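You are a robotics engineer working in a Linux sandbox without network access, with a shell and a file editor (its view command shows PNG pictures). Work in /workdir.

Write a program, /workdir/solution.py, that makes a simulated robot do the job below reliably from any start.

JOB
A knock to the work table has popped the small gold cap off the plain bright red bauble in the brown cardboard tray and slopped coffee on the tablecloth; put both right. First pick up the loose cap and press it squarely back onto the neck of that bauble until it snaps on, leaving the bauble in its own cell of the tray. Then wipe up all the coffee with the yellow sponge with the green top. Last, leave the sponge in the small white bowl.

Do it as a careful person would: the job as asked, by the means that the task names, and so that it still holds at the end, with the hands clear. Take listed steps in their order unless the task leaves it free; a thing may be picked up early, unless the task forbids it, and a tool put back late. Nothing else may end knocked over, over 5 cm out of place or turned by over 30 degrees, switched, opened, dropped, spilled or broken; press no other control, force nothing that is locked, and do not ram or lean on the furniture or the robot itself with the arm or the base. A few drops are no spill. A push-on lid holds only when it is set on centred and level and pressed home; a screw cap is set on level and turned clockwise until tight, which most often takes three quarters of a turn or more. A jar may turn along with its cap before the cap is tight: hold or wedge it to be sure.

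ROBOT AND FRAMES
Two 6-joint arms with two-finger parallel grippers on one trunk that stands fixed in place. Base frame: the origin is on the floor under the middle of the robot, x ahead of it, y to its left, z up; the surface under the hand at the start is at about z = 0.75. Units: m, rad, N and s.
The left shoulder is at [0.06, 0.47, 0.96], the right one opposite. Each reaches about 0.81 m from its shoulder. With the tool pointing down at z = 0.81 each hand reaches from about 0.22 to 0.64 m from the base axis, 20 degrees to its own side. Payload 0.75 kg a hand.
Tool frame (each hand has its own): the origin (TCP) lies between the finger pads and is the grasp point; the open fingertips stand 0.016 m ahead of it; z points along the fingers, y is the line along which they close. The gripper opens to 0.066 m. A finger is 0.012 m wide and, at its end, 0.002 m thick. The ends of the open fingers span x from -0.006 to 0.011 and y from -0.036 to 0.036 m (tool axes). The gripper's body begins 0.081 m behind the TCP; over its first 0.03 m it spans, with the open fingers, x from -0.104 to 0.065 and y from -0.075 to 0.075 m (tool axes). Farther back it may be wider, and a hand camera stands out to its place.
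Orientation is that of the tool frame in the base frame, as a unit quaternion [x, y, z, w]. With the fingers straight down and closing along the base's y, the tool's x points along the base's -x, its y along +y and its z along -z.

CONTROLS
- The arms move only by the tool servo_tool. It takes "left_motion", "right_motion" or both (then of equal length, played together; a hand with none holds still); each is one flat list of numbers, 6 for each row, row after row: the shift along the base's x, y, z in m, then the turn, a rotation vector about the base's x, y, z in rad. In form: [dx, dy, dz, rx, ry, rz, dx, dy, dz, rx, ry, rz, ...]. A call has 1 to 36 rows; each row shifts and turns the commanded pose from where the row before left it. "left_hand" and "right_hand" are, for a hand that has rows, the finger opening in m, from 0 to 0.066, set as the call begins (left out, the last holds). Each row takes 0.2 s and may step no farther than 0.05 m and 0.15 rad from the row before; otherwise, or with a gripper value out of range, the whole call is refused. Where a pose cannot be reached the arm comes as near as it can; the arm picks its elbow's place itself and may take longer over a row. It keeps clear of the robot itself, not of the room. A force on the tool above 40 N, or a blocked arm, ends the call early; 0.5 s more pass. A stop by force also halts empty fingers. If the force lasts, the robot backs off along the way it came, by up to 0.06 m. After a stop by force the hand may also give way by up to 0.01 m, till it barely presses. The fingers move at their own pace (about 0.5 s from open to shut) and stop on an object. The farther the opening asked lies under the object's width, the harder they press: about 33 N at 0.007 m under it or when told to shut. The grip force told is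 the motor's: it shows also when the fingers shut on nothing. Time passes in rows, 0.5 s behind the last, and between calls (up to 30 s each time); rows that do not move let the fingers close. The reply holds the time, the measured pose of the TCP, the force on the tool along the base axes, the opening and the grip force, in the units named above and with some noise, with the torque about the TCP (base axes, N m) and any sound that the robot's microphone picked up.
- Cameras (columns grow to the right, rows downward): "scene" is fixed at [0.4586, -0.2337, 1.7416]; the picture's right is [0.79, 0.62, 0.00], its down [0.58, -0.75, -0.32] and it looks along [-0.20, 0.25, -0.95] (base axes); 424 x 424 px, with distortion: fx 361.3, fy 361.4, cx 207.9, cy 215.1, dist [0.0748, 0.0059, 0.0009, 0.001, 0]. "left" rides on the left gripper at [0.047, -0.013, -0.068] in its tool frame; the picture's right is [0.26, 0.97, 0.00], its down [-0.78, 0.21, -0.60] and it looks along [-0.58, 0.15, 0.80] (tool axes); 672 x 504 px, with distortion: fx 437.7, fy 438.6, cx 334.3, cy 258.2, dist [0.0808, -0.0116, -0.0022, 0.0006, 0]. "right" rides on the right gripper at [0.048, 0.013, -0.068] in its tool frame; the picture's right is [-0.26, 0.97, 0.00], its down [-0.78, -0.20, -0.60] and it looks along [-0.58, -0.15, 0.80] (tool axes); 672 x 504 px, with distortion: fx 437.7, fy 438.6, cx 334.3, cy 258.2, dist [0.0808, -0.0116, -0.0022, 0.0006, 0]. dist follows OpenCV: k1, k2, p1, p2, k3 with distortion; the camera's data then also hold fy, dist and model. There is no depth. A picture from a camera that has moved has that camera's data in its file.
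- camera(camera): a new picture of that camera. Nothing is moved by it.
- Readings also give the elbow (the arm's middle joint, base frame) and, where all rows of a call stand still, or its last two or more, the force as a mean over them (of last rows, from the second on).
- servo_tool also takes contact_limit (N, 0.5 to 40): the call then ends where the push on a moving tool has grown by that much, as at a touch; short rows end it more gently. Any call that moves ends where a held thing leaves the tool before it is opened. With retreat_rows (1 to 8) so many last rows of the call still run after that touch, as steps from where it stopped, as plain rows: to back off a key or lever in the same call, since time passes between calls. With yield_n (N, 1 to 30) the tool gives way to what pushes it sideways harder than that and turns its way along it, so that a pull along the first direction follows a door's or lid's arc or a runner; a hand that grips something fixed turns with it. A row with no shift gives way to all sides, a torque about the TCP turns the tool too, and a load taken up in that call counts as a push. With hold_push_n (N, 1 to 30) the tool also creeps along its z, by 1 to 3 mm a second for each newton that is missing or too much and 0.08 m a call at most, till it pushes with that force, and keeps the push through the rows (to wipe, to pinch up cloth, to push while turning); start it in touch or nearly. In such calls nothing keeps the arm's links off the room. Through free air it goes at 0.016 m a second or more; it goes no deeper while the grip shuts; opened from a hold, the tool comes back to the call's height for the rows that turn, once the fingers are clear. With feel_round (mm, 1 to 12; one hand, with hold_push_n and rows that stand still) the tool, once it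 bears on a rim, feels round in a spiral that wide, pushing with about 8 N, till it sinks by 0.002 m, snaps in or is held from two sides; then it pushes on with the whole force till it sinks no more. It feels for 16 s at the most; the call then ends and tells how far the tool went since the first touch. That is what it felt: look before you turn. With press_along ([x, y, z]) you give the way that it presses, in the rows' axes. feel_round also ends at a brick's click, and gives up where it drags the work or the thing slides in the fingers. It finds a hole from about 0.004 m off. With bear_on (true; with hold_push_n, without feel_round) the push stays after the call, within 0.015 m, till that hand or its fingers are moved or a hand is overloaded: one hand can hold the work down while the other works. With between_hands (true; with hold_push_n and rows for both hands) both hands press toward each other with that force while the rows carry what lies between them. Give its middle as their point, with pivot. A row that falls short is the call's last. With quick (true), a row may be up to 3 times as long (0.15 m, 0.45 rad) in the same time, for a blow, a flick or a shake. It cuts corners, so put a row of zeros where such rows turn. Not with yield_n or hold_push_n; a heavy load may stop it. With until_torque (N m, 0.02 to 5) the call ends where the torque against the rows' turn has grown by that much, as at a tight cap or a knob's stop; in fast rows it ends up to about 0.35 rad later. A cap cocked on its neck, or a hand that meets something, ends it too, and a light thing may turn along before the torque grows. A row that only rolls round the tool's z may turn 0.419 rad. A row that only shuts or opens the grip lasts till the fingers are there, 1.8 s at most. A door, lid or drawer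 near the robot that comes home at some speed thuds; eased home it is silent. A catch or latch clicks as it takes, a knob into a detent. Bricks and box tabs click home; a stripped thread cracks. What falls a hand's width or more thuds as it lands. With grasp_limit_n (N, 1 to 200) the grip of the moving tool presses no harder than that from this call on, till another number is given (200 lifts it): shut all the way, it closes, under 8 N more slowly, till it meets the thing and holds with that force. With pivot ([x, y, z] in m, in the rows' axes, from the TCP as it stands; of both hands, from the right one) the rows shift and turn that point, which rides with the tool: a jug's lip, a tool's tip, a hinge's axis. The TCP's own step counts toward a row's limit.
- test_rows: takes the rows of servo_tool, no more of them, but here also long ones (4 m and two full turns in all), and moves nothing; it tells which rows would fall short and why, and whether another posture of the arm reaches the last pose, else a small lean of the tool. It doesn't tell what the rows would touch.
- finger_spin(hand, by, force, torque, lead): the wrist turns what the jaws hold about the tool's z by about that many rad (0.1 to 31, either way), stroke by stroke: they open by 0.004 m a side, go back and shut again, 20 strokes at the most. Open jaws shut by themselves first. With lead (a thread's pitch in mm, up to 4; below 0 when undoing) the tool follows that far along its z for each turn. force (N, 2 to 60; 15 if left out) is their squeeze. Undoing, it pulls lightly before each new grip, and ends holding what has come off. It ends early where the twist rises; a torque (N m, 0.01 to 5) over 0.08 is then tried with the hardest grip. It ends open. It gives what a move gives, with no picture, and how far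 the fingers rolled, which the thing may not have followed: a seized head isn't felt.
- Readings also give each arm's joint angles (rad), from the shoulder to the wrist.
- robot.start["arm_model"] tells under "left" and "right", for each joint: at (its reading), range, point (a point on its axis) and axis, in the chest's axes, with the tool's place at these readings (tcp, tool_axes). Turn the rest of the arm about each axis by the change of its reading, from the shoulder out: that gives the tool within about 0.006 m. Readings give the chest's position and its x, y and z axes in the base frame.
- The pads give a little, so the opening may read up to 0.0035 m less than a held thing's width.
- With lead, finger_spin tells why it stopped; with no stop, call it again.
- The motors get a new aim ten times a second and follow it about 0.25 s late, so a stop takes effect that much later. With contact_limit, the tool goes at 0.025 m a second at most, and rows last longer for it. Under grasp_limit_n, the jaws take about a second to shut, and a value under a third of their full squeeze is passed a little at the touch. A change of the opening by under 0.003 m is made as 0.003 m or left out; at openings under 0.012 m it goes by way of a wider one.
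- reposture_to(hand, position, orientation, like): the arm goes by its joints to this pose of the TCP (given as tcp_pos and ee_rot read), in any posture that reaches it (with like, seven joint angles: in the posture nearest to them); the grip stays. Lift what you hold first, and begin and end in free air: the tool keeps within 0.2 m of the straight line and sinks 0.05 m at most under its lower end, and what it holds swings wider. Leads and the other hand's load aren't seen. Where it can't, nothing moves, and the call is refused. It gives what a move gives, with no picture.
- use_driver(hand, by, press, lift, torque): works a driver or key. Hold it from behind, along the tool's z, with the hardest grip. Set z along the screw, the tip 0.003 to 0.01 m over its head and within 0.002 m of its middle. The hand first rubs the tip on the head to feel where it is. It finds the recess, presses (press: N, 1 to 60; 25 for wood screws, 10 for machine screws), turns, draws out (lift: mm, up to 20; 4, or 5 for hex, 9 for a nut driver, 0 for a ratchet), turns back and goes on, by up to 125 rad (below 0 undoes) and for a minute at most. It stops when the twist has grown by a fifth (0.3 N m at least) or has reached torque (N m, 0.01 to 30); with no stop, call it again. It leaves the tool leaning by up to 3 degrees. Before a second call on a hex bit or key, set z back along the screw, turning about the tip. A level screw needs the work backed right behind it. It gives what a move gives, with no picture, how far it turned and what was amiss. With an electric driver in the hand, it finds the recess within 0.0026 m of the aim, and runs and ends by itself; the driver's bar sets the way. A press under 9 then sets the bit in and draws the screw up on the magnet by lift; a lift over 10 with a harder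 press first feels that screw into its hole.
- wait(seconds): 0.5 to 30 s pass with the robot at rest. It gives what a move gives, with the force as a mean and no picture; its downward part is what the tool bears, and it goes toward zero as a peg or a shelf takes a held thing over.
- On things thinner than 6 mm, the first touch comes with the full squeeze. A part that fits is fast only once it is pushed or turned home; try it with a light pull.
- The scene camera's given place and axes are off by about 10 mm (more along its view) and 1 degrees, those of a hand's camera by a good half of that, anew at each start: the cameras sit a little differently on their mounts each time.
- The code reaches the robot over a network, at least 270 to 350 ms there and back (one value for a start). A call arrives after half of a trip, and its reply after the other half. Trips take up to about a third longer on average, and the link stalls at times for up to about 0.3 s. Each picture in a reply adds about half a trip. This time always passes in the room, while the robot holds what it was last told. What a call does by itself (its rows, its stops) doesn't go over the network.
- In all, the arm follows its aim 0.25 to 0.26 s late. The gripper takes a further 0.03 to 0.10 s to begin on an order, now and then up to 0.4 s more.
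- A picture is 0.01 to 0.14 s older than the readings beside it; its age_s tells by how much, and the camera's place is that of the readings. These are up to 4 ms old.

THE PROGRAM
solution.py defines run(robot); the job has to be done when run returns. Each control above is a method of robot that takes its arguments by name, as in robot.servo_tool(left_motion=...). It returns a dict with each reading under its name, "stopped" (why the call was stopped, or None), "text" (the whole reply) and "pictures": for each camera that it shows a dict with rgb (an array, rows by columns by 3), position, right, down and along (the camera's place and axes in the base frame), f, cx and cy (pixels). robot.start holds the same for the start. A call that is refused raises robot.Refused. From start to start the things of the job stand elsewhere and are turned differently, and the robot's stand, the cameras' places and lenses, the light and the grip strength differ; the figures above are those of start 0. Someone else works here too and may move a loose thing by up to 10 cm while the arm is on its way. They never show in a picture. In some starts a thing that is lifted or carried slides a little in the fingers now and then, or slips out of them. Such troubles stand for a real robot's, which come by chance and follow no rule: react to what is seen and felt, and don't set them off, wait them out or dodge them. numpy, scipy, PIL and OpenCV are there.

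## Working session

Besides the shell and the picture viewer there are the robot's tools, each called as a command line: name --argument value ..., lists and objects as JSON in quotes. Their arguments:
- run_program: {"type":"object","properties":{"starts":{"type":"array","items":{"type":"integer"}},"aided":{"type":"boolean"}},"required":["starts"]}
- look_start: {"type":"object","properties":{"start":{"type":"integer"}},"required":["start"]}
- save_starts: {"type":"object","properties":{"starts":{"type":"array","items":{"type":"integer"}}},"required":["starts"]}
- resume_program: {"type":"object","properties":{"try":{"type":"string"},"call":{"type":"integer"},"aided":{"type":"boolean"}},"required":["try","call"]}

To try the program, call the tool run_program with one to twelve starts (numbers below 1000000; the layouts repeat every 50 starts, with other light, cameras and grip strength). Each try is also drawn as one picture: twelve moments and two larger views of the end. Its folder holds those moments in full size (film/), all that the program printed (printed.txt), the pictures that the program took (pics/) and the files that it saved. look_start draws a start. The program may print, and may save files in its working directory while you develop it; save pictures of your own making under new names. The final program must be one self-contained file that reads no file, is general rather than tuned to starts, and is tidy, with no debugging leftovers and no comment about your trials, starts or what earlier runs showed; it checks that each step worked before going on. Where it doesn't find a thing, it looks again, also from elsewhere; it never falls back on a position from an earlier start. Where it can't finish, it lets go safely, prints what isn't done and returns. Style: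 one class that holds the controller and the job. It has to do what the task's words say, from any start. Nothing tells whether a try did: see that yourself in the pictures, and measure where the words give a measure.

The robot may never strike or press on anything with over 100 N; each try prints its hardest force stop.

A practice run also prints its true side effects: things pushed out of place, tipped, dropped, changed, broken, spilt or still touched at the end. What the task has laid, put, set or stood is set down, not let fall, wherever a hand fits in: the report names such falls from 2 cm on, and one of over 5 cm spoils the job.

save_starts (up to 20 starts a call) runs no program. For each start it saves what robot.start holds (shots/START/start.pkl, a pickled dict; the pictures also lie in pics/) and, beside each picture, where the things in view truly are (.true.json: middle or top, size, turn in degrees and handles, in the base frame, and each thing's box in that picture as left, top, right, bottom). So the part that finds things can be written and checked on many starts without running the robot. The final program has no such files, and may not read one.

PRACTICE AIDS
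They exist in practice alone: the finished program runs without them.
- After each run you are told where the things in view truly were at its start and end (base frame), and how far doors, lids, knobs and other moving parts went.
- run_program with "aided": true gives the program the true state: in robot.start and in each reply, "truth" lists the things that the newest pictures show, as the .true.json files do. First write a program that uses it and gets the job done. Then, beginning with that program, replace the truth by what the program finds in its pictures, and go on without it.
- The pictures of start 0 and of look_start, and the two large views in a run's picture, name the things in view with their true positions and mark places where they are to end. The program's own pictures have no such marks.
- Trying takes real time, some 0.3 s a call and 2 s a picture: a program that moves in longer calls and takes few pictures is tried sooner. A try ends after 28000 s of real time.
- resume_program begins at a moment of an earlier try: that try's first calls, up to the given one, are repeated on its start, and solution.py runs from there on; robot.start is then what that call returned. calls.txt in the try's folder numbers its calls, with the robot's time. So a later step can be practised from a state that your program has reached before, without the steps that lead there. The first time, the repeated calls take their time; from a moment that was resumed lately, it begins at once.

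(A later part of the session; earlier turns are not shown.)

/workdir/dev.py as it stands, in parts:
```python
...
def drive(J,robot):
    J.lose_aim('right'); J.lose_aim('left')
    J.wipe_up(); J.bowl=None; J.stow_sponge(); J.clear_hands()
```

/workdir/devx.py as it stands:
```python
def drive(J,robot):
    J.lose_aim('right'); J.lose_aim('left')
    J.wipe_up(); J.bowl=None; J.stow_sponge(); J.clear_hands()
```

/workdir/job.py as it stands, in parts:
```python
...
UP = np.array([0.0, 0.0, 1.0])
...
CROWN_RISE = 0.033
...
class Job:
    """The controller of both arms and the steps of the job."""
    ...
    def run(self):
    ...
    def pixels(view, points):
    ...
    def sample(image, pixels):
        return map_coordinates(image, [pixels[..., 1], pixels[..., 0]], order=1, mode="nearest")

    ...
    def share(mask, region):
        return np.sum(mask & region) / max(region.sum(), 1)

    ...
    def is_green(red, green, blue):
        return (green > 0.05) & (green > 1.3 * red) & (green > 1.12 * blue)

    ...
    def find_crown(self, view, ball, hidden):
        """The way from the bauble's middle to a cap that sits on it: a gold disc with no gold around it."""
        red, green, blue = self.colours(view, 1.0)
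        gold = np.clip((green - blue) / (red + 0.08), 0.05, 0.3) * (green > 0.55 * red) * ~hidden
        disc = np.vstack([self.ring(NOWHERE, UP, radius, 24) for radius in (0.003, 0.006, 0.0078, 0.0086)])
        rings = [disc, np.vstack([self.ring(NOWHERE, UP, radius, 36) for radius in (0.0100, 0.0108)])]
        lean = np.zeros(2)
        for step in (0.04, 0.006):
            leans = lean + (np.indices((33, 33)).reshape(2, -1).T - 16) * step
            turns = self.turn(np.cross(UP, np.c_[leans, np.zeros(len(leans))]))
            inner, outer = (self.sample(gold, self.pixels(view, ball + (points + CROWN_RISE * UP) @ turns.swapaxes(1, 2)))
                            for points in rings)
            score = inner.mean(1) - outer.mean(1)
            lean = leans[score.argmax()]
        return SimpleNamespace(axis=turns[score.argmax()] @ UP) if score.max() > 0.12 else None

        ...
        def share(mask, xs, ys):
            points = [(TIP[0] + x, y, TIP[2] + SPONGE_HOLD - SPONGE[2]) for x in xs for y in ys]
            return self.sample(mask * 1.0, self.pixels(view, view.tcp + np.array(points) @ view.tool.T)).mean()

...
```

```bash
cd /workdir && cat src/32_held.py src/34_sponge_fit.py src/38_seek.py src/40_cap.py
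```

```text
    def cap_mask(self, view, held):
        """The pixels that the cap in the fingers may hide."""
        foot = view.tcp + view.tool @ (TIP + held)
        points = np.vstack([self.ring(foot + rise * UP, UP, PETAL_RADIUS + 0.001) for rise in (-PETAL_DROP, 0.012)])
        mask = np.zeros(view.rgb.shape[:2], np.uint8)
        cv2.fillConvexPoly(mask, cv2.convexHull(np.round(self.pixels(view, points)).astype(np.int32)), 1)
        return mask > 0

    def find_held(self, view, held, way):
        """The middle of the cap's foot in the tool frame, from its near edge against the red bauble.

        One picture can't tell a shift along the line of sight, so the cap is sought along one way.
        """
        red, green, _ = self.colours(view, 0.6)
        redness = np.clip((red - green) / (red + green + 0.04), 0.15, 0.5)
        free = 1.0 - self.finger_mask(view, 2)
        angle = np.linspace(-1.0, 1.0, 60)
        spokes = np.c_[np.cos(angle), np.sin(angle), np.zeros(len(angle))]

        def arc(shift, radius=PETAL_RADIUS):
            points = TIP + held + PETAL_DROP * UP + np.multiply.outer(shift, way)[..., None, :] + radius * spokes
            return self.pixels(view, view.tcp + points @ view.tool.T)

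        shifts = np.arange(-0.008, 0.008, 0.0002)
        inner, outer = arc(shifts, PETAL_RADIUS - 0.0008), arc(shifts, PETAL_RADIUS + 0.0008)
        rise = (self.sample(redness, outer) - self.sample(redness, inner)) * self.sample(free, outer)
        shift = shifts[rise.sum(1).argmax()]
        for _ in range(2):
            normals = self.unit(arc(shift, PETAL_RADIUS + 0.0005) - arc(shift))
            spots, steep = self.seek_edges(redness, arc(shift), normals, 4.5)
            keep = (steep > 0.05) & (self.sample(free, spots + 3 * normals) == 1)
            if keep.sum() < 20:
                return None
            shift = least_squares(lambda x: np.sum((arc(x[0]) - spots) * normals, axis=1)[keep], [shift],
                                  loss="soft_l1", f_scale=2.0, x_scale=0.001).x[0]
        return held + shift * np.asarray(way)

    def sits_as_before(self, view, first):
        """Whether the cap's top looks as it did in an earlier picture; its gleam changes as soon as it cocks."""
        column, row = np.round(self.pixels(first, first.tcp + first.tool @ (TIP - 0.008 * UP))).astype(int)
        crops = [gaussian_filter(np.float32(picture.rgb[row - half:row + half, column - half:column + half, 1]), 1.5)
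                 for picture, half in ((view, 23), (first, 20))]
        return cv2.matchTemplate(*crops, cv2.TM_CCOEFF_NORMED).max() > 0.68

    def find_sponge(self, view, guess):
        """The middle and the axes of the sponge's top, fitted to as much of its outline as shows."""
        hidden = self.finger_mask(view)
        spot = self.pixels(view, guess.centre)
        parts = self.blobs(self.is_green(*self.colours(view, 1.2)) & ~hidden, 1500, 7)
        if not parts:
            return None
        top = np.zeros(hidden.shape, np.uint8)
        top[tuple(min(parts, key=lambda part: np.linalg.norm(part - spot, axis=1).min()).astype(int).T[::-1])] = 1
        outline = max(cv2.findContours(top, cv2.RETR_EXTERNAL, cv2.CHAIN_APPROX_NONE)[0], key=len)[::3, 0] * 1.0
        clear = self.sample(gaussian_filter(hidden * 1.0, 3), outline) < 0.01
        rays = self.rays(view, outline)[clear & self.in_picture(view, outline, 4)]
        level = self.facing(guess.way) @ DOWNWARD

        def misfit(change):
            centre, axes = guess.centre + change[:3], self.turn(change[3:]) @ level
            points = view.eye + rays * ((centre - view.eye) @ axes[:, 2] / (rays @ axes[:, 2]))[:, None]
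            beyond = np.abs((points - centre) @ axes)[:, :2] - np.array(SPONGE[:2]) / 2 + SPONGE_CORNER
            gap = np.linalg.norm(np.maximum(beyond, 0), axis=1) + np.minimum(beyond.max(1), 0) - SPONGE_CORNER
            return np.r_[gap / 0.0003, change[3:5] / 0.2]

        if len(rays) < 60:
            return None
        fits = []
        for tilt in (0, -0.6, 0.6):
            fit = SimpleNamespace(x=np.r_[NOWHERE, tilt * level[:, 1]])
            for loss in ("soft_l1", "cauchy"):
                fit = least_squares(misfit, fit.x, loss=loss, x_scale=[0.001] * 3 + [0.02] * 3)
            centre, axes = guess.centre + fit.x[:3], self.turn(fit.x[3:]) @ level
            faces_camera = (view.eye - centre) @ axes[:, 2] > 0.02
            if faces_camera and np.linalg.norm(fit.x[:3]) < 0.07 and np.mean(np.abs(fit.fun) < 3) > 0.6:
                fits.append(SimpleNamespace(centre=centre, way=axes[:, 0], up=axes[:, 2], cost=fit.cost))
        return min(fits, key=lambda fit: fit.cost, default=None)

    def dents(self, view, top):
        """How deeply each finger bends the outline of the sponge's top, on the tool's -y and +y side."""
        along, across = np.arange(-0.030, 0.0301, 0.002), np.arange(0.018, 0.042, 0.0002)
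        spine = top + along[:, None, None] * view.tool[:, 0]
        light = np.log(gaussian_filter(view.rgb[..., 0] + 5.0, 1.0))
        fingers = self.finger_mask(view) * 1.0
        depths = np.zeros(2)
        for finger, side in enumerate((-1, 1)):
            spots = self.pixels(view, spine + side * across[:, None] * view.tool[:, 1])
            slope = np.gradient(self.sample(light, spots), axis=1)
            peak = (slope > np.maximum(0.5 * slope.max(1, keepdims=True), 0.1)).argmax(1)
            edge = spots[np.arange(len(along)), peak]
            shows = (peak > 0) & self.in_picture(view, edge, 3) & (self.sample(fingers, edge) == 0)
            ends, near = shows & (np.abs(along) > 0.019), shows & (np.abs(along) < 0.015)
            if ends.sum() >= 4 and near.any():
                line = np.polyval(np.polyfit(along[ends], across[peak][ends], 1), along)
                depths[finger] = np.mean((line - across[peak])[near])
        return depths

    def find_rim(self, view, guess):
        """The middle of the thin bright ring that the bowl's rim makes, seen from close by."""
        grey = gaussian_filter(view.rgb[..., 1] * 1.0, 1.5)
        ridge = np.clip(grey - gaussian_filter(grey, 5), -4, 4) * ~self.finger_mask(view)
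        places = guess + (np.indices((37, 37, 15)).reshape(3, -1).T - [18, 18, 7]) * [0.001, 0.001, 0.002]
        spots = self.pixels(view, places[:, None] + self.ring(NOWHERE, UP, BOWL_RADIUS - 0.0008, 90))
        scores = np.mean(self.sample(ridge, spots) * self.in_picture(view, spots), axis=1)
        return SimpleNamespace(centre=places[scores.argmax()], score=scores.max())

    def rim_beneath(self, view, centre):
        """Whether the short arc of the rim that shows beside a held sponge lies where it is expected."""
        red, green, blue = self.colours(view, 1.2)
        hidden = self.finger_mask(view) | (gaussian_filter(self.is_green(red, green, blue) * 1.0, 2) > 0.02)
        spots = np.array([self.pixels(view, self.ring(centre, UP, BOWL_RADIUS + gap, 180)) for gap in (-0.004, 0.004)])
        shows = np.all(self.in_picture(view, spots) & (self.sample(hidden * 1.0, spots) == 0), axis=0)
        inside, outside = self.sample(green, spots)[:, shows]
        return np.sum((inside > 0.25) & (outside > 1.1 * inside)) > 0.85 * max(shows.sum(), 8)

    # ------------------------------------------------------------ searching

    def clearance(self, plan, free):
        """How far each place on a plan is from all that is not free."""
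        return cv2.distanceTransform(np.uint8(np.pad(free, 1)), cv2.DIST_L2, 5)[1:-1, 1:-1] * plan.step

    def survey(self):
        """A picture from the scene camera with both arms out of its way; it also renews the map of the table."""
        for hand in self.arms:
            self.stand_aside(hand)
        view = self.look("scene")
        if not any(arm.laden for arm in self.arms.values()):
            self.table = self.plan(view, TABLE_Z)
            for bowl in self.spot_bowl(view)[:1]:
                self.table.cloth &= np.linalg.norm((self.table.points - bowl.centre)[..., :2], axis=-1) > BOWL_RADIUS
        return view

    def bare_spot(self, near, room):
        """The nearest place on the cloth with that much room around it."""
        clear = self.clearance(self.table, self.table.cloth)
        places = self.table.points[clear >= min(room, clear.max())]
        return places[np.linalg.norm(places - near, axis=1).argmin()]

    def stand_aside(self, hand):
        """Take a hand to its own side; a laden one stays low above bare cloth."""
        side = np.sign(self.arms[hand].points[1, 1])
        place, axes = np.array([0.25, 0.5 * side, 1.03]), DOWNWARD
        if self.arms[hand].laden:
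            place = np.r_[self.bare_spot([0.25, 0.5 * side, TABLE_Z], 0.08)[:2], TRAVEL_Z]
        if np.linalg.norm(self.pose(hand)[0] - place) > 0.03:
            self.travel(hand, place, axes)

    def set_down(self, hand, near):
        """Put what a hand holds on the bare cloth; gives the place."""
        room, hold = (0.05, 0.001) if hand == "left" else (0.07, SPONGE_HOLD + 0.008)
        place = self.bare_spot(near, room)
        self.travel(hand, place + (hold + 0.02) * UP)
        self.move(hand, place + (hold + 0.006) * UP, DOWNWARD)
        self.dip(hand, NOWHERE, TABLE_Z + hold - 0.003, rest=False)
        if hand == "left":
            self.let_go(hand, 0.035)
        else:
            self.leave_sponge(hand, TABLE_Z + SPONGE[2])
        self.move(hand, place + 0.06 * UP, step=0.012)
        return place

    def look_down_at(self, hand, place, height=0.15, back=0.0):
        """A picture from above, with the place in the gap between the fingers; wide things need a step back."""
        outward = self.unit(self.outreach(hand, place)) if hand == "right" else AHEAD
        tip = np.r_[place[:2], TABLE_Z + height] - (0.01 + 0.1 * height + back) * outward
        self.travel(hand, self.within(hand, tip, 0.56), self.facing(outward))
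        view = self.look(hand)
        self.learn_mount(hand, view)
        self.learn_lean(hand, view)
        return view

    def facing(self, way):
        """The tool's axes with the fingers down and the camera looking along a level way."""
        return self.turn(np.arctan2(way[1], way[0]) * UP) @ DOWNWARD

    def guesses(self, hand, spot):
        """Where a thing seems to be: by the scene camera, twice, and then by the hand's own from several places."""
        for _ in range(2):
            yield from spot(self.survey())[:2]
        for x, y in OUTLOOKS:
            place = np.array([x, y * np.sign(self.arms[hand].points[1, 1]), TABLE_Z])
            yield from spot(self.look_down_at(hand, place, 0.22))[:1]

    def locate(self, hand, spot, name, guess=None, back=0.0):
        """Bring a hand above a thing; gives the picture from there and the thing's patch in it."""
        known = [] if guess is None else [guess]
        for place in chain(known, (patch.centre for patch in self.guesses(hand, spot))):
            for _ in range(3):
                view = self.look_down_at(hand, place, back=back)
                near = [patch for patch in spot(view) if np.linalg.norm((patch.centre - place)[:2]) < 0.15]
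                if not near:
                    break
                if np.linalg.norm((near[0].centre - place)[:2]) < 0.03:
                    return view, near[0]
                place = near[0].centre
        raise RuntimeError(f"the {name} was not found")

    # -------------------------------------------------------------- the cap

    def cap_bauble(self):
        baubles = self.spot_bauble(self.survey())
        self.ball = baubles[0].centre if baubles else self.locate("left", self.spot_bauble, "red bauble")[1].centre
        axis = None
        for _ in range(16):
            if axis is None:
                self.snapped = False
                held = self.take_cap("left")
                if held is None or not self.set_cap_on(held):
                    continue
            elif axis[2] < np.cos(0.3):
                self.set_upright(axis)
            else:
                self.press_from_above(axis)
            axis = self.cap_on_neck()
            if self.snapped and (axis is None or axis[2] >= np.cos(0.3)):
                return
        if not self.snapped:
            raise RuntimeError("the cap did not snap on")

    def take_cap(self, hand):
        """Pick the cap off the cloth; gives the middle of its foot in the tool frame, from the fingertips."""
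        self.grip(hand, OPEN)
        view, patch = self.locate(hand, self.spot_cap, "cap", self.cap)
        self.cap = None
        foot = self.cap_on_cloth(view, patch.centre * [1, 1, 0] + TABLE_Z * UP, 0.03)
        if foot is None:
            return None
        self.move(hand, foot + 0.04 * UP, DOWNWARD, **{hand + "_hand": 0.04})
        view = self.look(hand)
        self.learn_mount(hand, view)
        foot = self.cap_on_cloth(view, foot, 0.015)
        if foot is None:
            return None
        self.settle(hand, foot + 0.025 * UP, DOWNWARD, 0.003, 4)
        self.move(hand, foot + 0.008 * UP, DOWNWARD)
        self.dip(hand, NOWHERE, foot[2] - 0.006, rest=False)
        foot[2] = self.pose(hand)[0][2]
        self.dip(hand, NOWHERE, foot[2] + 0.006)
        self.move(hand, foot + 0.010 * UP, DOWNWARD)
        foot = self.cap_on_cloth(self.look(hand), foot, 0.008)
        if foot is None:
            return None
        self.settle(hand, foot + 0.002 * UP, DOWNWARD, 0.001, 6)
        self.grip(hand, 0, 200)
        if not self.has_cap(hand):
            self.grip(hand, 0.04)
            return None
        self.arms[hand].laden = True
        tip, axes = self.pose(hand)
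        return axes.T @ (foot + 0.001 * UP - tip) * [1, 0, 1]

    def cap_on_cloth(self, view, foot, leeway):
        sight = self.find_cap(view, foot + 0.004 * UP, leeway)
        return None if sight is None else view.eye + sight * (foot[2] + 0.004 - view.eye[2]) / sight[2] - 0.004 * UP

    def has_cap(self, hand):
        return 0.012 < self.opening(hand) < 0.0175

    def see_ball(self, held=None):
        """Look at the bauble from where the hand is and note its middle; None if it doesn't show."""
        view = self.look("left")
        view.hidden = self.finger_mask(view) | (held is not None and self.cap_mask(view, held))
        ball = self.find_ball(view, self.ball, 0, view.hidden) or self.find_ball(view, self.ball, 0.015, view.hidden)
        if ball is None:
            return None
        self.ball = ball.centre
        return view

    def come_over_ball(self, held):
        view, patch = self.locate("left", self.spot_bauble, "red bauble", self.ball)
        self.ball = patch.centre
        self.move("left", self.ball + 0.09 * UP, DOWNWARD)
        view = self.look("left")
        hidden = self.finger_mask(view) | (held is not None and self.cap_mask(view, held))
        self.learn_lean("left", view)
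        ball = self.find_ball(view, self.ball, 0.02, hidden)
        if ball:
            self.ball = ball.centre

    def set_cap_on(self, held):
        """Try the cap on the neck with light touches till it sinks, press it, and let go.

        A cap that has cocked in the fingers is put back on the cloth, to be picked up level; that gives False.
        """
        hand, axis, axes, lost, first, deep = "left", UP, DOWNWARD, True, None, 0.0025
        for _ in range(12):
            if lost and self.has_cap(hand):
                self.come_over_ball(held)
            lost = True
            if not self.has_cap(hand):
                self.let_go(hand, 0.03)
                return True
            self.move(hand, self.ball + NECK_RISE * axis + [0.006, 0, 0.040] - axes @ held, axes)
            view = self.see_ball(held)
            neck = view and self.find_neck(view, self.ball, view.hidden)
            if not neck:
                continue
            first = first or view
            if not self.sits_as_before(view, first):
                break
            axis, axes = neck.axis, self.swing(UP, UP + neck.axis) @ DOWNWARD
            self.move(hand, self.ball + NECK_RISE * axis + [0.001, -0.0007, 0.005] - axes @ held, axes)
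            view = self.see_ball(held)
            seen = view and self.find_held(view, held, AHEAD)
            if seen is None:
                continue
            held, mouth, lost = seen, self.ball + NECK_RISE * axis + next(self.aims), False
            depth = self.touch_neck(held, mouth, axes, deep)
            if depth > deep:
                for force in (6, 10, 13):
                    if self.snapped or self.sunk(held, mouth) > deep + 0.003 or not self.press(hand, force * UP):
                        break
                self.press(hand, NOWHERE)
                self.let_go(hand, 0.03)
                return True
            deep = min(deep, max(depth + 0.0023, 0.001))
            self.dip(hand, held, mouth[2] + 0.005)
        self.cap = self.set_down(hand, self.ball - 0.1 * AHEAD)
        return False

    def touch_neck(self, held, mouth, axes, deep):
        """Lower the cap with a few newtons, and once more where it is nearly deep; gives how far it sank."""
        self.line_up(held, mouth, axes)
        lever = self.point("left", held)[1][2, 1]
        reach = np.clip(6.0 * lever ** 2 / STIFFNESS[1], 0.004, 0.006)
        self.dip("left", held, mouth[2] - reach, rest=False)
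        if -0.0012 < self.sunk(held, mouth) - deep < 0.0002:
            self.dip("left", held, mouth[2] - reach - 0.002, rest=False)
        return self.sunk(held, mouth)

    def sunk(self, held, mouth):
        return mouth[2] - self.point("left", held)[0][2]

    def line_up(self, held, mouth, axes):
        """Nudge the base joint and the wrist till a dip of the shoulder would land the cap on the mouth."""
        for _ in range(8):
            angles = self.joints("left")
            foot, jacobian = self.point("left", held)
            slant = jacobian[:, 1] / jacobian[2, 1]
            landing = (jacobian - np.outer(slant, jacobian[2]))[:2, [0, 4]]
            change = np.zeros(6)
            change[[0, 4]] = np.linalg.solve(landing, (mouth - foot + slant * (foot - mouth)[2])[:2])
            size = np.abs(change) * np.linalg.norm(jacobian, axis=0)
            if size.max() > 0.003 or not 0.0015 < (foot - mouth)[2] < 0.008:
                self.move("left", mouth + 0.004 * slant - axes @ held, axes)
            elif size.max() > 0.0003:
                change[size <= 0.0003] = 0
                self.steer("left", [angles + change / 2, angles + change])
            else:
                break

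    def along(self, axis):
        """The tool's axes for fingers that point down a leaning axis, as far as there is room."""
        lean = self.turn_of(self.swing(UP, axis))
        return self.turn(self.unit(lean) * min(np.linalg.norm(lean), 0.38)) @ DOWNWARD

    def cap_on_neck(self):
        """The way from the bauble's middle to the cap on it; None if the neck is bare."""
        axis, axes = None, DOWNWARD
        for height in (0.07, 0.075, 0.09):
            self.travel("left", self.ball - height * axes[:, 2], axes)
            view = self.see_ball()
            crown = view and self.find_crown(view, self.ball, view.hidden)
            if crown:
                axis, before, axes = crown.axis, axes, self.along(crown.axis)
                if axes[:, 2] @ before[:, 2] > np.cos(0.12):
                    break
        return axis

    def press_from_above(self, axis):
        """Straddle the cap's loop, so that the fingertips bear on its shoulders, and push it home."""
        hand, axes = "left", self.along(axis)
        top = self.ball + (NECK_RISE - 0.0035 + CAP_HEIGHT) * axis
        for _ in range(4):
            self.move(hand, top + 0.015 * axis, axes, left_hand=0.024)
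            self.line_up(NOWHERE, top + 0.0005 * AHEAD, axes)
            for _ in range(3):
                if self.sunk(NOWHERE, top) < -0.002:
                    self.dip(hand, NOWHERE, top[2] + 0.0012, learn=True)
            if self.grip(hand, 0.009) < 0.012:
                self.dip(hand, NOWHERE, top[2] - 0.002, rest=False)
                through_foot = self.unit(top - self.ball + BALL_RADIUS * UP)
                for force in (8, 13, 17, 21, 25):
                    strayed = np.linalg.norm(self.pose(hand)[0] - top) > 0.005
                    if self.snapped or strayed or not self.press(hand, force * through_foot):
                        break
                self.press(hand, NOWHERE)
                self.dip(hand, NOWHERE, self.pose(hand)[0][2] + 0.002)
                self.grip(hand, 0.024)
                return
            top += max(0.0007 - self.sunk(NOWHERE, top), 0) * axis
            self.grip(hand, 0.024)

    def set_upright(self, axis):
        """Take a leaning bauble by its cap and turn it about its middle."""
        hand, axes = "left", self.along(axis)
        hold = self.ball + NECK_RISE * axis
        self.move(hand, hold - 0.02 * axes[:, 2], axes, left_hand=0.026)
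        self.settle(hand, hold, axes, 0.0015)
        self.grip(hand, 0, 15)
        if self.has_cap(hand):
            tip, axes = self.pose(hand)
            turns = self.turn(np.outer(np.linspace(0.1, 1, 10), self.turn_of(self.swing(axis, UP))))
            self.follow(hand, [(self.ball + turn @ (tip - self.ball) - 0.001 * UP, turn @ axes) for turn in turns])
        self.grip(hand, 0.026)
```

```bash
cd /workdir && cat src/50_sponge.py; grep -rh "left the tool" runs/*/log.txt runs/*/printed.txt runs/*/calls.txt 2>/dev/null | cut -c1-400 | head
```

```text
    # ----------------------------------------------- the coffee and the sponge

    def wipe_up(self):
        """Wipe till the scene camera shows no stain; the bowl is measured first, while the hand can still see."""
        hand = "right"
        self.free_hand("left")
        coffee = self.locate(hand, self.spot_coffee, "coffee", back=0.025)[1]
        fix, view = self.arms[hand].fix, self.survey()
        shift = self.scene_shift(self.spot_coffee(view), coffee.centre)
        home = [bowl.centre + shift for bowl in self.spot_bowl(view)]
        self.find_bowl(hand)
        spill, wiped = coffee.points, False
        for _ in range(9):
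            view = self.survey()
            self.follow_bowl(view)
            if self.gaps(self.bowl.centre, spill) < BOWL_LEEWAY:
                self.set_bowl_aside(hand, spill, home[0] if home else self.bowl.centre)
                continue
            spill = np.vstack([spill] + [patch.points + shift for patch in self.spot_coffee(view)
                                         if self.gaps(patch.centre + shift, spill) < 0.01])
            stains = [stain.points + shift for stain in self.spot_stains(view, spill - shift)]
            if wiped and not stains:
                return
            self.take_sponge(hand)
            self.arms[hand].fix = fix
            self.wipe(hand, np.vstack(stains) if wiped else spill, spill, shift)
            wiped = self.has_sponge(hand)
        raise RuntimeError("stains remain")

    def stow_sponge(self):
        hand = "right"
        for _ in range(5):
            if self.bowl is None:
                self.find_bowl(hand)
            self.take_sponge(hand)
            seat = self.carry_to_bowl(hand)
            if seat is None:
                self.bowl = None
            elif self.has_sponge(hand):
                self.put_sponge(hand, *seat)
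                if self.tuck_in(hand) and self.bowl_is_filled():
                    return
        raise RuntimeError("it would not stay there")

    def scene_shift(self, patches, place):
        """How far a place that a hand has found lies from where the scene camera shows it."""
        shifts = [place - patch.centre for patch in patches if np.linalg.norm(place - patch.centre) < 0.07]
        return shifts[0] if shifts else NOWHERE

    def free_hand(self, hand):
        """Set down whatever a hand holds; gives its place, or None."""
        place = None
        if self.arms[hand].laden and self.now[hand + "_grip_force"] > 3:
            place = self.set_down(hand, self.pose(hand)[0])
        self.let_go(hand)
        return place

    def take_sponge(self, hand):
        """Grip the sponge across its width, low down, so that its underside stays flat."""
        arm = self.arms[hand]
        if arm.laden and self.has_sponge(hand):
            return
        guess = self.free_hand(hand)
        for _ in range(5):
            view, patch = self.locate(hand, self.spot_sponge, "sponge", guess)
            guess, sponge = patch.centre, self.find_sponge(view, patch)
            if self.lies_level(sponge) and self.straddle(hand, sponge):
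                place = self.pose(hand)[0]
                self.grip(hand, SQUEEZE, 200)
                self.grip(hand, SQUEEZE)
                arm.laden = True
                self.move(hand, place + 0.04 * UP, step=0.012)
                if self.has_sponge(hand):
                    table = self.table
                    near = np.linalg.norm(table.points - place, axis=-1) < 0.1
                    table.cloth |= self.widened(table, self.is_green(table.red, table.green, table.blue) & near, 0.012)
                    return
                self.move(hand, place + 0.008 * UP, step=0.012)
                self.leave_sponge(hand, sponge.centre[2])
        raise RuntimeError("the sponge could not be picked up")

    def leave_sponge(self, hand, height):
        """Open and rise above the sponge's top; if it comes along on a finger, strip it off with the other one."""
        place, axes = self.pose(hand)
        top = np.r_[place[:2], height]
        for attempt in range(6):
            self.let_go(hand)
            self.move(hand, top + 0.024 * UP, axes, 0.006, learn=False)
            view = self.look(hand)
            tips = TIP + np.outer([-1, 1], [0, OPEN / 2 - 0.0015, 0]) - [0, 0, 0.002]
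            spots = self.pixels(view, view.tcp + tips @ view.tool.T)
            if self.sample(self.is_sponge(*self.colours(view, 2)) * 1.0, spots).max() < 0.5:
                return
            self.move(hand, top + 0.005 * UP, axes, 0.006, learn=False)
            self.grip(hand, 0.042)
            self.move(hand, top - (0.004 + 0.002 * attempt) * UP, axes, 0.006, learn=False)
        raise RuntimeError("the sponge clings to the fingers")

    def across_sponge(self, sponge, ahead):
        """The tool's axes for fingers that point at the sponge's top and close across its width."""
        return self.swing(UP, sponge.up) @ self.facing(sponge.way * np.sign(sponge.way @ ahead))

    def straddle(self, hand, sponge):
        """Ease the open fingers down the sponge's sides; it barely fits, so a finger that dents it starts again."""
        axes = self.across_sponge(sponge, self.outreach(hand, sponge.centre))
        self.settle(hand, sponge.centre + 0.04 * sponge.up, axes, 0.003, 3)
        aside = 0.0
        for _ in range(6):
            for rise in (0.012, 0.004):
                sponge = self.find_sponge(self.look(hand), sponge)
                if not self.lies_level(sponge):
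                    return False
                axes = self.across_sponge(sponge, -axes[:, 0])
                middle = sponge.centre + aside * axes[:, 1]
                for _ in range(6):
                    self.move(hand, middle + rise * sponge.up, axes)
                    if abs((self.pose(hand)[0] - middle) @ axes[:, 1]) < 0.1 * rise:
                        break
            for depth, step in ((0.008, 0.003), (SPONGE[2] - SPONGE_HOLD, 0.005)):
                self.move(hand, middle - depth * sponge.up, axes, step, learn=False)
                dented = self.dents(self.look(hand), middle) > 0.0004
                if dented.any():
                    break
            else:
                return True
            aside += 0.0005 * (dented @ [-1, 1])
            self.leave_sponge(hand, middle[2])
        return False

    def has_sponge(self, hand):
        """Whether the green top, and no yellow side, shows before and behind the fingers, as when it is held flat."""
        view = self.look(hand)
        colours, hidden = self.colours(view, 2), self.finger_mask(view)

        def share(mask, xs, ys):
            points = [(TIP[0] + x, y, TIP[2] + SPONGE_HOLD - SPONGE[2]) for x in xs for y in ys]
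            return self.sample(mask * 1.0, self.pixels(view, view.tcp + np.array(points) @ view.tool.T)).mean()

        ends = [share(self.is_green(*colours), end * np.array([0.012, 0.02, 0.028]), (-0.01, 0, 0.01)) for end in (-1, 1)]
        sides = share(self.is_yellow(*colours) & ~hidden, np.linspace(-0.02, 0.02, 21), np.linspace(-0.02, 0.02, 21))
        return min(ends) > 0.7 and sides < 0.02

    @staticmethod
    def gaps(places, points):
        """The level distance from each place to the nearest of some points."""
        return cKDTree(np.reshape(points, (-1, 3))[:, :2]).query(places[..., :2])[0]

    @staticmethod
    def filled_in(stops, step):
        """The straight ways from stop to stop, as places that lie at most a step apart."""
        return np.vstack([np.linspace(start, goal, 2 + int(np.linalg.norm(goal - start) / step))[1:]
                          for start, goal in zip(stops, stops[1:])])

    def strokes(self, hand, wet, spill, shift):
        """The way to face and a round of places, so that the sponge covers what is wet and touches nothing."""
        table = self.table
        places = table.points + shift
        bare = binary_closing(table.cloth | (self.gaps(places, spill) < 0.016), np.ones((5, 5)))
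        free = np.uint8(~self.widened(table, ~bare | (self.gaps(places, self.bowl.centre) < BOWL_RADIUS), 0.007))
        within_reach = np.linalg.norm(self.outreach(hand, places), axis=-1) < REACH
        cells = (np.indices((61, 61, 1)).transpose(1, 2, 3, 0)[:, :, 0] - [30, 30, 0]) * table.step
        middle, plans = wet.mean(0), []
        for angle in np.radians([0, 15, -15, 30, -30, 45, -45, 60, -60, 75, -75, 90]):
            frame = self.turn(angle * UP) @ self.facing(self.outreach(hand, middle)) @ DOWNWARD
            footprint = np.uint8(np.all(np.abs(cells @ frame) <= np.array(SPONGE) / 2, axis=-1))
            allowed = places[(cv2.erode(free, footprint) > 0) & within_reach]
            if not len(allowed):
                continue
            low, high = (wet @ frame).min(0) - [0, 0.004, 0], (wet @ frame).max(0) + [0, 0.004, 0]
            near, far = sorted((min(low[0] + 0.028, high[0]), max(high[0] - 0.028, low[0])))
            corners = [(near, low[1]), (near, high[1]), (far, high[1]), (far, low[1]), (near, low[1])]
            wanted = self.filled_in(np.c_[corners, [TABLE_Z] * 5] @ frame.T, 0.009)
            misses, nearest = cKDTree(allowed).query(wanted)
            lap = allowed[nearest]
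            if np.linalg.norm(lap - np.roll(lap, 1, 0), axis=1).max() < 0.025:
                offsets = np.abs((wet[:, None] - lap) @ frame) - np.array(SPONGE) / 2
                missed = np.maximum(offsets[..., :2].max(2).min(1) + 0.008, 0)
                plans.append((misses.mean() + 3 * missed.max() + 0.003 * abs(angle), frame[:, 0], lap))
        if not plans:
            raise RuntimeError("there is no room to wipe")
        return min(plans, key=lambda plan: plan[0])[1:]

    def wipe(self, hand, wet, spill, shift):
        """Rub round over the wet places, twice one way and twice the other."""
        way, places = self.strokes(hand, wet, spill, shift)
        axes, places = self.facing(way), places + (SPONGE_HOLD - 0.004) * UP
        self.travel(hand, places[0] + 0.03 * UP, axes)
        self.move(hand, places[0] + 0.012 * UP, axes)
        for lap in (places, places, places[::-1], places[::-1]):
            stops = self.filled_in([self.pose(hand)[0], *lap, lap[0]], 0.012)
            if not self.follow(hand, [(stop, axes) for stop in stops], learn=False, rest=False):
                break
        self.move(hand, self.pose(hand)[0] + 0.04 * UP, step=0.012)

    # ------------------------------------------------------------- the bowl

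    def find_bowl(self, hand, guess=None):
        """Measure the bowl from the very posture in which the sponge will be left, for the readings change with it."""
        self.free_hand(hand)
        for _ in range(5):
            guess = self.locate(hand, self.spot_bowl, "bowl", guess, 0.015)[1].centre
            self.bowl = SimpleNamespace(centre=guess, fix=self.arms[hand].fix, measured=True)
            for _ in range(2):
                self.hover_over_bowl(hand)
                rim = self.find_rim(self.look(hand), self.bowl.centre)
                self.bowl.centre = rim.centre
            if rim.score > 1.15:
                break
        self.bowl.shift = self.scene_shift(self.spot_bowl(self.survey()), self.bowl.centre)

    def follow_bowl(self, view):
        """Whether the scene camera shows the empty bowl; if it has been moved, its new place is noted."""
        places = [bowl.centre + self.bowl.shift for bowl in self.spot_bowl(view)]
        if places and self.gaps(self.bowl.centre, places) > 0.008:
            self.bowl.centre, self.bowl.measured = places[0], False
        return bool(places)

    def set_bowl_aside(self, hand, spill, home):
        """Move a bowl that stands in the way of the wiping to a free place, the nearest to where it stood at first."""
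        if self.arms[hand].laden or not self.bowl.measured:
            self.find_bowl(hand, self.bowl.centre)
        places = self.table.points + self.bowl.shift
        from_bowl, from_spill = self.gaps(places, self.bowl.centre), self.gaps(places, spill)
        room = self.clearance(self.table, self.table.cloth | (from_bowl < BOWL_RADIUS + 0.025) | (from_spill < 0.03))
        fits = (room > BOWL_RADIUS + 0.018) & (from_spill > BOWL_LEEWAY + 0.015)
        fits &= np.linalg.norm(self.outreach(hand, places), axis=-1) < REACH - 0.03
        if not fits.any():
            raise RuntimeError("there is no room for the bowl")
        self.shift_bowl(hand, places[fits][self.gaps(places[fits], home).argmin()])

    def shift_bowl(self, hand, goal):
        """Pinch the rim at one side, and carry the bowl just above the cloth."""
        self.arms[hand].fix = self.bowl.fix
        shift = (goal - self.bowl.centre) * [1, 1, 0]
        axes = self.facing(self.outreach(hand, self.bowl.centre + shift / 2))
        hold = self.bowl.centre - (BOWL_RADIUS - 0.003) * axes[:, 1] - 0.010 * UP
        self.travel(hand, hold + 0.05 * UP, axes, **{hand + "_hand": 0.03})
        self.settle(hand, hold + 0.025 * UP, axes, 0.003, 3)
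        self.move(hand, hold, axes, 0.008)
        self.grip(hand, 0, 15)
        for stop in (hold + 0.008 * UP, hold + shift + 0.008 * UP, hold + shift):
            self.move(hand, stop, axes, 0.012)
        self.grip(hand, 0.03)
        self.move(hand, hold + shift + 0.04 * UP, axes, 0.012)
        self.find_bowl(hand, self.bowl.centre + shift)

    def hover_over_bowl(self, hand):
        """Bring the fingertips above the place where they lay the sponge on the rim; gives that place."""
        self.arms[hand].fix = self.bowl.fix
        seat = self.bowl.centre + (SPONGE_HOLD + 0.001) * UP
        axes = self.facing(self.outreach(hand, seat))
        self.travel(hand, seat + 0.04 * UP, axes)
        self.settle(hand, seat + 0.014 * UP, axes, 0.0015, 4)
        return seat, axes

    def carry_to_bowl(self, hand):
        """Bring the sponge over the bowl, wherever that stands by now; None if no camera makes sure of it."""
        for _ in range(2):
            shows = self.follow_bowl(self.survey())
            seat = self.hover_over_bowl(hand)
            if self.rim_beneath(self.look(hand), self.bowl.centre):
                return seat
        return seat if shows and self.bowl.measured else None

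    def put_sponge(self, hand, seat, axes):
        """Lay the sponge on the rim, take it anew by the top of one end, and let that end sink into the bowl.

        It is too long to go in level, and the open fingers barely clear it: this way it slides out of them by itself.
        """
        outward = -axes[:, 0]
        self.move(hand, seat, axes, 0.005)
        self.grip(hand, OPEN)
        self.move(hand, seat - 0.024 * outward + 0.011 * UP, axes, 0.004)
        laid = SimpleNamespace(centre=self.bowl.centre + SPONGE[2] * UP, way=outward)
        seen = self.find_sponge(self.look(hand), laid)
        off = (seen.centre - laid.centre) * [1, 1, 0] if self.lies_level(seen) else NOWHERE
        self.grip(hand, 0.046)
        place = self.pose(hand)[0]
        goal = place + OVERHANG * outward - np.clip(off, -0.012, 0.012)
        self.move(hand, place + 0.008 * UP, axes, 0.005)
        self.settle(hand, goal + 0.008 * UP, axes, 0.002, 3, step=0.008)
        self.move(hand, goal + 0.001 * UP, axes, 0.005)
        self.leave_sponge(hand, laid.centre[2])

    def tuck_in(self, hand):
        """Nudge a sponge that still rests on the rim till one end has sunk; False if it is not on the bowl."""
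        for _ in range(5):
            view = self.look_down_at(hand, self.bowl.centre)
            patch = self.sponge_at(view, self.bowl.centre)
            sponge = patch and self.find_sponge(view, patch)
            if patch is None or (self.lies_level(sponge) and sponge.centre[2] < self.bowl.centre[2]):
                return False
            if sponge is None or sponge.up[2] < np.cos(0.5):
                return True
            self.nudge(hand, sponge)
        return not self.lies_level(sponge)

    def nudge(self, hand, sponge):
        """With shut fingers, push a level sponge farther off the middle, or press down the low end of a tilted one."""
        off = (sponge.centre - self.bowl.centre) * [1, 1, 0]
        way = sponge.way * np.sign(sponge.way @ (off + 0.08 * UP))
        if self.lies_level(sponge):
            end = sponge.centre - (SPONGE[0] / 2 + 0.005) * way - SPONGE[2] / 2 * UP
            start, goal = end - 0.012 * way, end + max(OVERHANG - off @ way, 0.004) * way
            stops = [start + 0.03 * UP, start, goal, start]
        else:
            end = sponge.centre - 0.028 * way
            stops = [end + 0.02 * UP, end, end - 0.015 * UP + 0.004 * way, end]
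        axes = self.facing(self.outreach(hand, end))
        self.settle(hand, stops[0], axes, 0.003, 3, **{hand + "_hand": 0.008})
        for stop in stops[1:] + stops[:1]:
            self.move(hand, stop, axes, 0.005)
        self.grip(hand, OPEN)

    def bowl_is_filled(self):
        """Whether the scene camera, too, shows the sponge at the bowl's place, and no empty bowl."""
        view = self.survey()
        return bool(self.sponge_at(view, self.bowl.centre - self.bowl.shift)) and all(
            bowl.score < 0.7 for bowl in self.spot_bowl(view))

    def sponge_at(self, view, rim):
        plan = self.plan(view, rim[2] + 0.012)
        patches = self.patches(plan, self.is_sponge(plan.red, plan.green, plan.blue), 0.0005, 0.004)
        return next((patch for patch in patches if np.linalg.norm((patch.centre - rim)[:2]) < 0.04), None)

    @staticmethod
    def lies_level(sponge):
        return sponge is not None and sponge.up[2] > np.cos(0.25)
t70    . r [ 287.4 -242.6  762.9] F [-0.5  1.5  0.7] w 39.1 g 7 stopped in row 2 (right hand): the held thing left the tool; the commanded pose is now the measured one
t70 !! stopped in row 2 (right hand): the held thing left the tool; the commanded pose is now the measured one
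t55    . r [ 339.7 -239.8  756.9] F [ 3.2  3.1 -0.2] w 44.9 g 6 stopped in row 3 (right hand): the held thing left the tool; the commanded pose is now the measured one
t55 !! stopped in row 3 (right hand): the held thing left the tool; the commanded pose is now the measured one
t63    . r [ 287.  -241.   756.9] F [ 0.7  1.  -1.9] w 54.2 g 3 stopped in row 2 (right hand): the held thing left the tool; the commanded pose is now the measured one
t63 !! stopped in row 2 (right hand): the held thing left the tool; the commanded pose is now the measured one
t67    . r [ 286.9 -241.   756.9] F [ 0.1  1.2 -0.4] w 33.3 g 10 stopped in row 3 (right hand): the held thing left the tool; the commanded pose is now the measured one
t67 !! stopped in row 3 (right hand): the held thing left the tool; the commanded pose is now the measured one
t69    . r [ 285.7 -243.   756.9] F [-0.5  2.1  0.9] w 30.5 g 11 stopped in row 3 (right hand): the held thing left the tool; the commanded pose is now the measured one
t69 !! stopped in row 3 (right hand): the held thing left the tool; the commanded pose is now the measured one
```

```bash
cd /workdir && cat devbase.py devall.py; cat lg.sh
```

```text
import pickle
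np.set_printoptions(linewidth=200,suppress=True,precision=1)
class Dev(Job):
    def __init__(s,robot):
        s.views=[]; s.file=open('log.txt','w')
        for h in ('left','right'):
            if h not in robot.start.setdefault('pictures',{}): robot.start['pictures'][h]=robot.camera(camera=h)['pictures'][h]
        super().__init__(robot)
    def say(s,*a): print('t%.0f'%s.now['time_s'],*a,file=s.file,flush=True)
    def sound(s):
        return ' '.join(l for l in s.now['text'].split('\n') if not l.startswith(('left_','right_','chest','time_s','stops so far')) and 'joints allow' not in l)
    def send(s,hand,aims,**k):
        r=super().send(hand,aims,**k)
        s.say('   .',hand[0],s.pose(hand)[0]*1e3,'F',np.array(s.now[hand+'_force']),'w %.1f g %.0f'%(s.opening(hand)*1e3,s.now[hand+'_grip_force']),'q',np.round(np.array(s.now[hand+'_joint angles'])[JOINTS]*57.3).astype(int),s.sound(),s.now['stopped'] or '')
        if s.sound(): s.say('!!',s.sound()[:150])
        return r
    def look(s,c):
        r=s.robot.camera(camera=c); s.last_truth=r.get('truth'); v=s.placed(r['pictures'][c],c); v.truth=s.last_truth; s.views.append((c,s.now['time_s'],v))
        T=s.last_truth or []
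        near=[(t['name'][:8],t['centre'],t.get('tilt')) for t in T if t['name']=='sponge' or 'baub' in t['name'] and np.linalg.norm(np.array(t['centre'])-s.ball)<.055]
        s.say('  look',len(s.views)-1,c,near[:3] if c!='scene' else ''); return v
    def dump(s):
        for c,t,v in s.views: v.__dict__.pop('hidden',None)
        pickle.dump(s.views,open('views.pkl','wb'))
def brief(x):
    if isinstance(x,np.ndarray): return str(x*1e3) if x.size<4 else '.'
    if isinstance(x,(float,np.floating)): return '%.4g'%x
    if isinstance(x,(list,tuple)): return '('+' '.join(map(brief,x[:4]))+')'
    if isinstance(x,SimpleNamespace): return 'view' if hasattr(x,'rgb') else '{'+' '.join(k+'='+brief(v) for k,v in vars(x).items() if k in('centre','score','share','axis','way','doubt','length','width','up'))+'}'
    return getattr(x,'__name__',str(x))
def traced(name,before=False):
    f=getattr(Job,name)
    def g(s,*a,**k):
        if before: s.say('>',name,brief(a))
        r=f(s,*a,**k)
        if not before or r is not None: s.say(name,brief(r))
        return r
    g.__name__=name; setattr(Dev,name,g)
for n in 'spot_cap spot_bauble spot_sponge spot_coffee spot_bowl find_vertical find_neck find_held sits_as_before cap_on_neck cap_on_cloth dents straddle spot_stains find_rim scene_shift has_sponge find_sponge rim_beneath'.split():
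    if hasattr(Job,n): traced(n)
for n in 'take_cap set_upright set_down set_cap_on press_from_above press locate take_sponge wipe put_sponge carry_to_bowl tuck_in nudge bowl_is_filled leave_sponge'.split():
    if hasattr(Job,n): traced(n,True)
def _touch(s,held,mouth,axes,deep):
    r=Job.touch_neck(s,held,mouth,axes,deep); off=s.point('left',held)[0]-mouth
    s.say('TOUCH',r>deep,'off',off*1e3,'aim',(mouth-s.ball)*1e3,'held',held*1e3,'F',np.array(s.now['left_force'])); return r
Dev.touch_neck=_touch
def _put(s,hand,*a):
    send=s.send
    def spy(h,aims,**k):
        r=send(h,aims,**k); T=[]
        for c in (h,'scene'):
            s.look(c); T+=s.last_truth or []
        D={t['name'][-6:]:(np.array(t['centre'])*1e3).round().astype(int).tolist() for t in T if 'bowl' in t['name'] or t['name']=='sponge'}
        s.say('PUT tip',s.pose(h)[0]*1e3,D); return r
    s.say('> put_sponge',s.bowl.centre*1e3)
    if 'truth' in s.robot.start: s.send=spy
    Job.put_sponge(s,hand,*a); s.__dict__.pop('send',None)
Dev.put_sponge=_put
import traceback
def run(robot):
    J=Dev(robot)
    try: drive(J,robot)
    except Exception as e: J.say('CRASH',traceback.format_exc()); print('CRASH',repr(e))
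    finally: J.dump()
#!/bin/bash
# lg.sh runprefix [pattern]
pat=${2:-'TOUCH|sits_as_before False|press \(|heard|cap_on_neck|put_cap|press_from|!!|find_neck None|find_held None'}
for d in runs/$1*; do echo "== $d"; grep -v '   \.' $d/log.txt | grep -E "$pat" | sed "s/('sponge'[^)]*)//; s/  */ /g" | cut -c1-150; done
```

```bash
cd /workdir && grep -rh "stopped" runs/*/log.txt runs/*/printed.txt 2>/dev/null | grep -v '!!' | cut -c1-500 | tail -8; grep -rl "left the tool" runs/*/* 2>/dev/null | head; grep -rh "stop" runs/*/calls.txt | cut -c1-300 | tail -5
```

```text
t182    . r [ 381.5 -330.3  757.9] F [1.7 0.5 0. ] w 29.1 g 12 q [ 24  22 123  -3  32  14] stopped in row 2 (right hand): the held thing left the tool; the commanded pose is now the measured one stopped in row 2 (right hand): the held thing left the tool; the commanded pose is now the measured one
t259    . r [ 372.6 -203.   822.5] F [-0.1 -0.5 -0.2] w 45.4 g 3 q [ 42  21 106  -4  49   4] stopped in row 3 (right hand): the held thing left the tool; the commanded pose is now the measured one stopped in row 3 (right hand): the held thing left the tool; the commanded pose is now the measured one
t482    . r [ 318.1 -219.6  756.6] F [1.6 2.3 0.3] w 32.1 g 10 q [ 46  25 117  -3  40 -72] stopped in row 3 (right hand): the held thing left the tool; the commanded pose is now the measured one stopped in row 3 (right hand): the held thing left the tool; the commanded pose is now the measured one
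t574    . r [ 402.5 -417.2  820.8] F [ 1.5  0.8 -0.3] w 45.0 g 3 q [ 10  14 118  -2  50   2] stopped in row 3 (right hand): the held thing left the tool; the commanded pose is now the measured one stopped in row 3 (right hand): the held thing left the tool; the commanded pose is now the measured one
t174    . r [ 280.9 -149.6  756.7] F [-2.5 -4.5  0. ] w 29.7 g 12 q [ 57  28 110  -4  42 -23] stopped in row 2 (right hand): the held thing left the tool; the commanded pose is now the measured one stopped in row 2 (right hand): the held thing left the tool; the commanded pose is now the measured one
dict_keys(['stopped', 'text', 'time_s', 'left_tcp_pos', 'left_ee_rot', 'left_force', 'left_ft_torque', 'left_grip_width', 'left_grip_force', 'left_joint angles', 'left_elbow', 'right_tcp_pos', 'right_ee_rot', 'right_force', 'right_ft_torque', 'right_grip_width', 'right_grip_force', 'right_joint angles', 'right_elbow', "right joints allow a turn about the tool's z of", 'chest position', 'chest axes', 'truth', 'pictures']) dict_keys([])
stopped 33
F 30 [-8.8  2.9  1.8] [ 0.6 -2.   5.3] w 0.0014 stops so far: 1, the hardest at 40 N stopped in row 2 (left hand): the force on the tool passed its limit at 40 N (the readings are from after the stop); the commanded pose is now the measured one
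runs/024_start7/log.txt
runs/025_start0/log.txt
runs/025_start7/log.txt
runs/026_start7/log.txt
runs/030_start45/log.txt
runs/032_start27/log.txt
runs/036_start118/log.txt
runs/036_start137/log.txt
runs/036_start145/log.txt
runs/038_start118/log.txt
```

```bash
cd /workdir && python - <<'E'
import re
p='src/30_close.py'; s=open(p).read()
old='''            inner, outer = (self.sample(gold, self.pixels(view, ball + (points + CROWN_RISE * UP) @ turns.swapaxes(1, 2)))
                            for points in rings)
'''
new='''            places = [ball + (points + CROWN_RISE * UP) @ turns.swapaxes(1, 2) for points in rings]
            inner, outer = (self.sample(gold, self.pixels(view, points)) for points in places)
'''
assert old in s; open(p,'w').write(s.replace(old,new))
p='src/50_sponge.py'; s=open(p).read()
old='''        ends = [share(self.is_green(*colours), end * np.array([0.012, 0.02, 0.028]), (-0.01, 0, 0.01)) for end in (-1, 1)]
'''
new='''        green = self.is_green(*colours)
        ends = [share(green, end * np.array([0.012, 0.02, 0.028]), (-0.01, 0, 0.01)) for end in (-1, 1)]
'''
assert old in s; open(p,'w').write(s.replace(old,new))
open('main.py','w').write('\n\ndef run(robot):\n    Job(robot).run()\n')
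open('devx.py','w').write('def drive(J,robot): J.run()\n')
E
cat devbase.py devall.py devx.py > dev.py; ./build.sh dev.py; python -c "import ast;ast.parse(open('solution.py').read())"; tail -c 300 job.py | cat -A | tail -4
```

```text
$
    @staticmethod$
    def lies_level(sponge):$
        return sponge is not None and sponge.up[2] > np.cos(0.25)$
```

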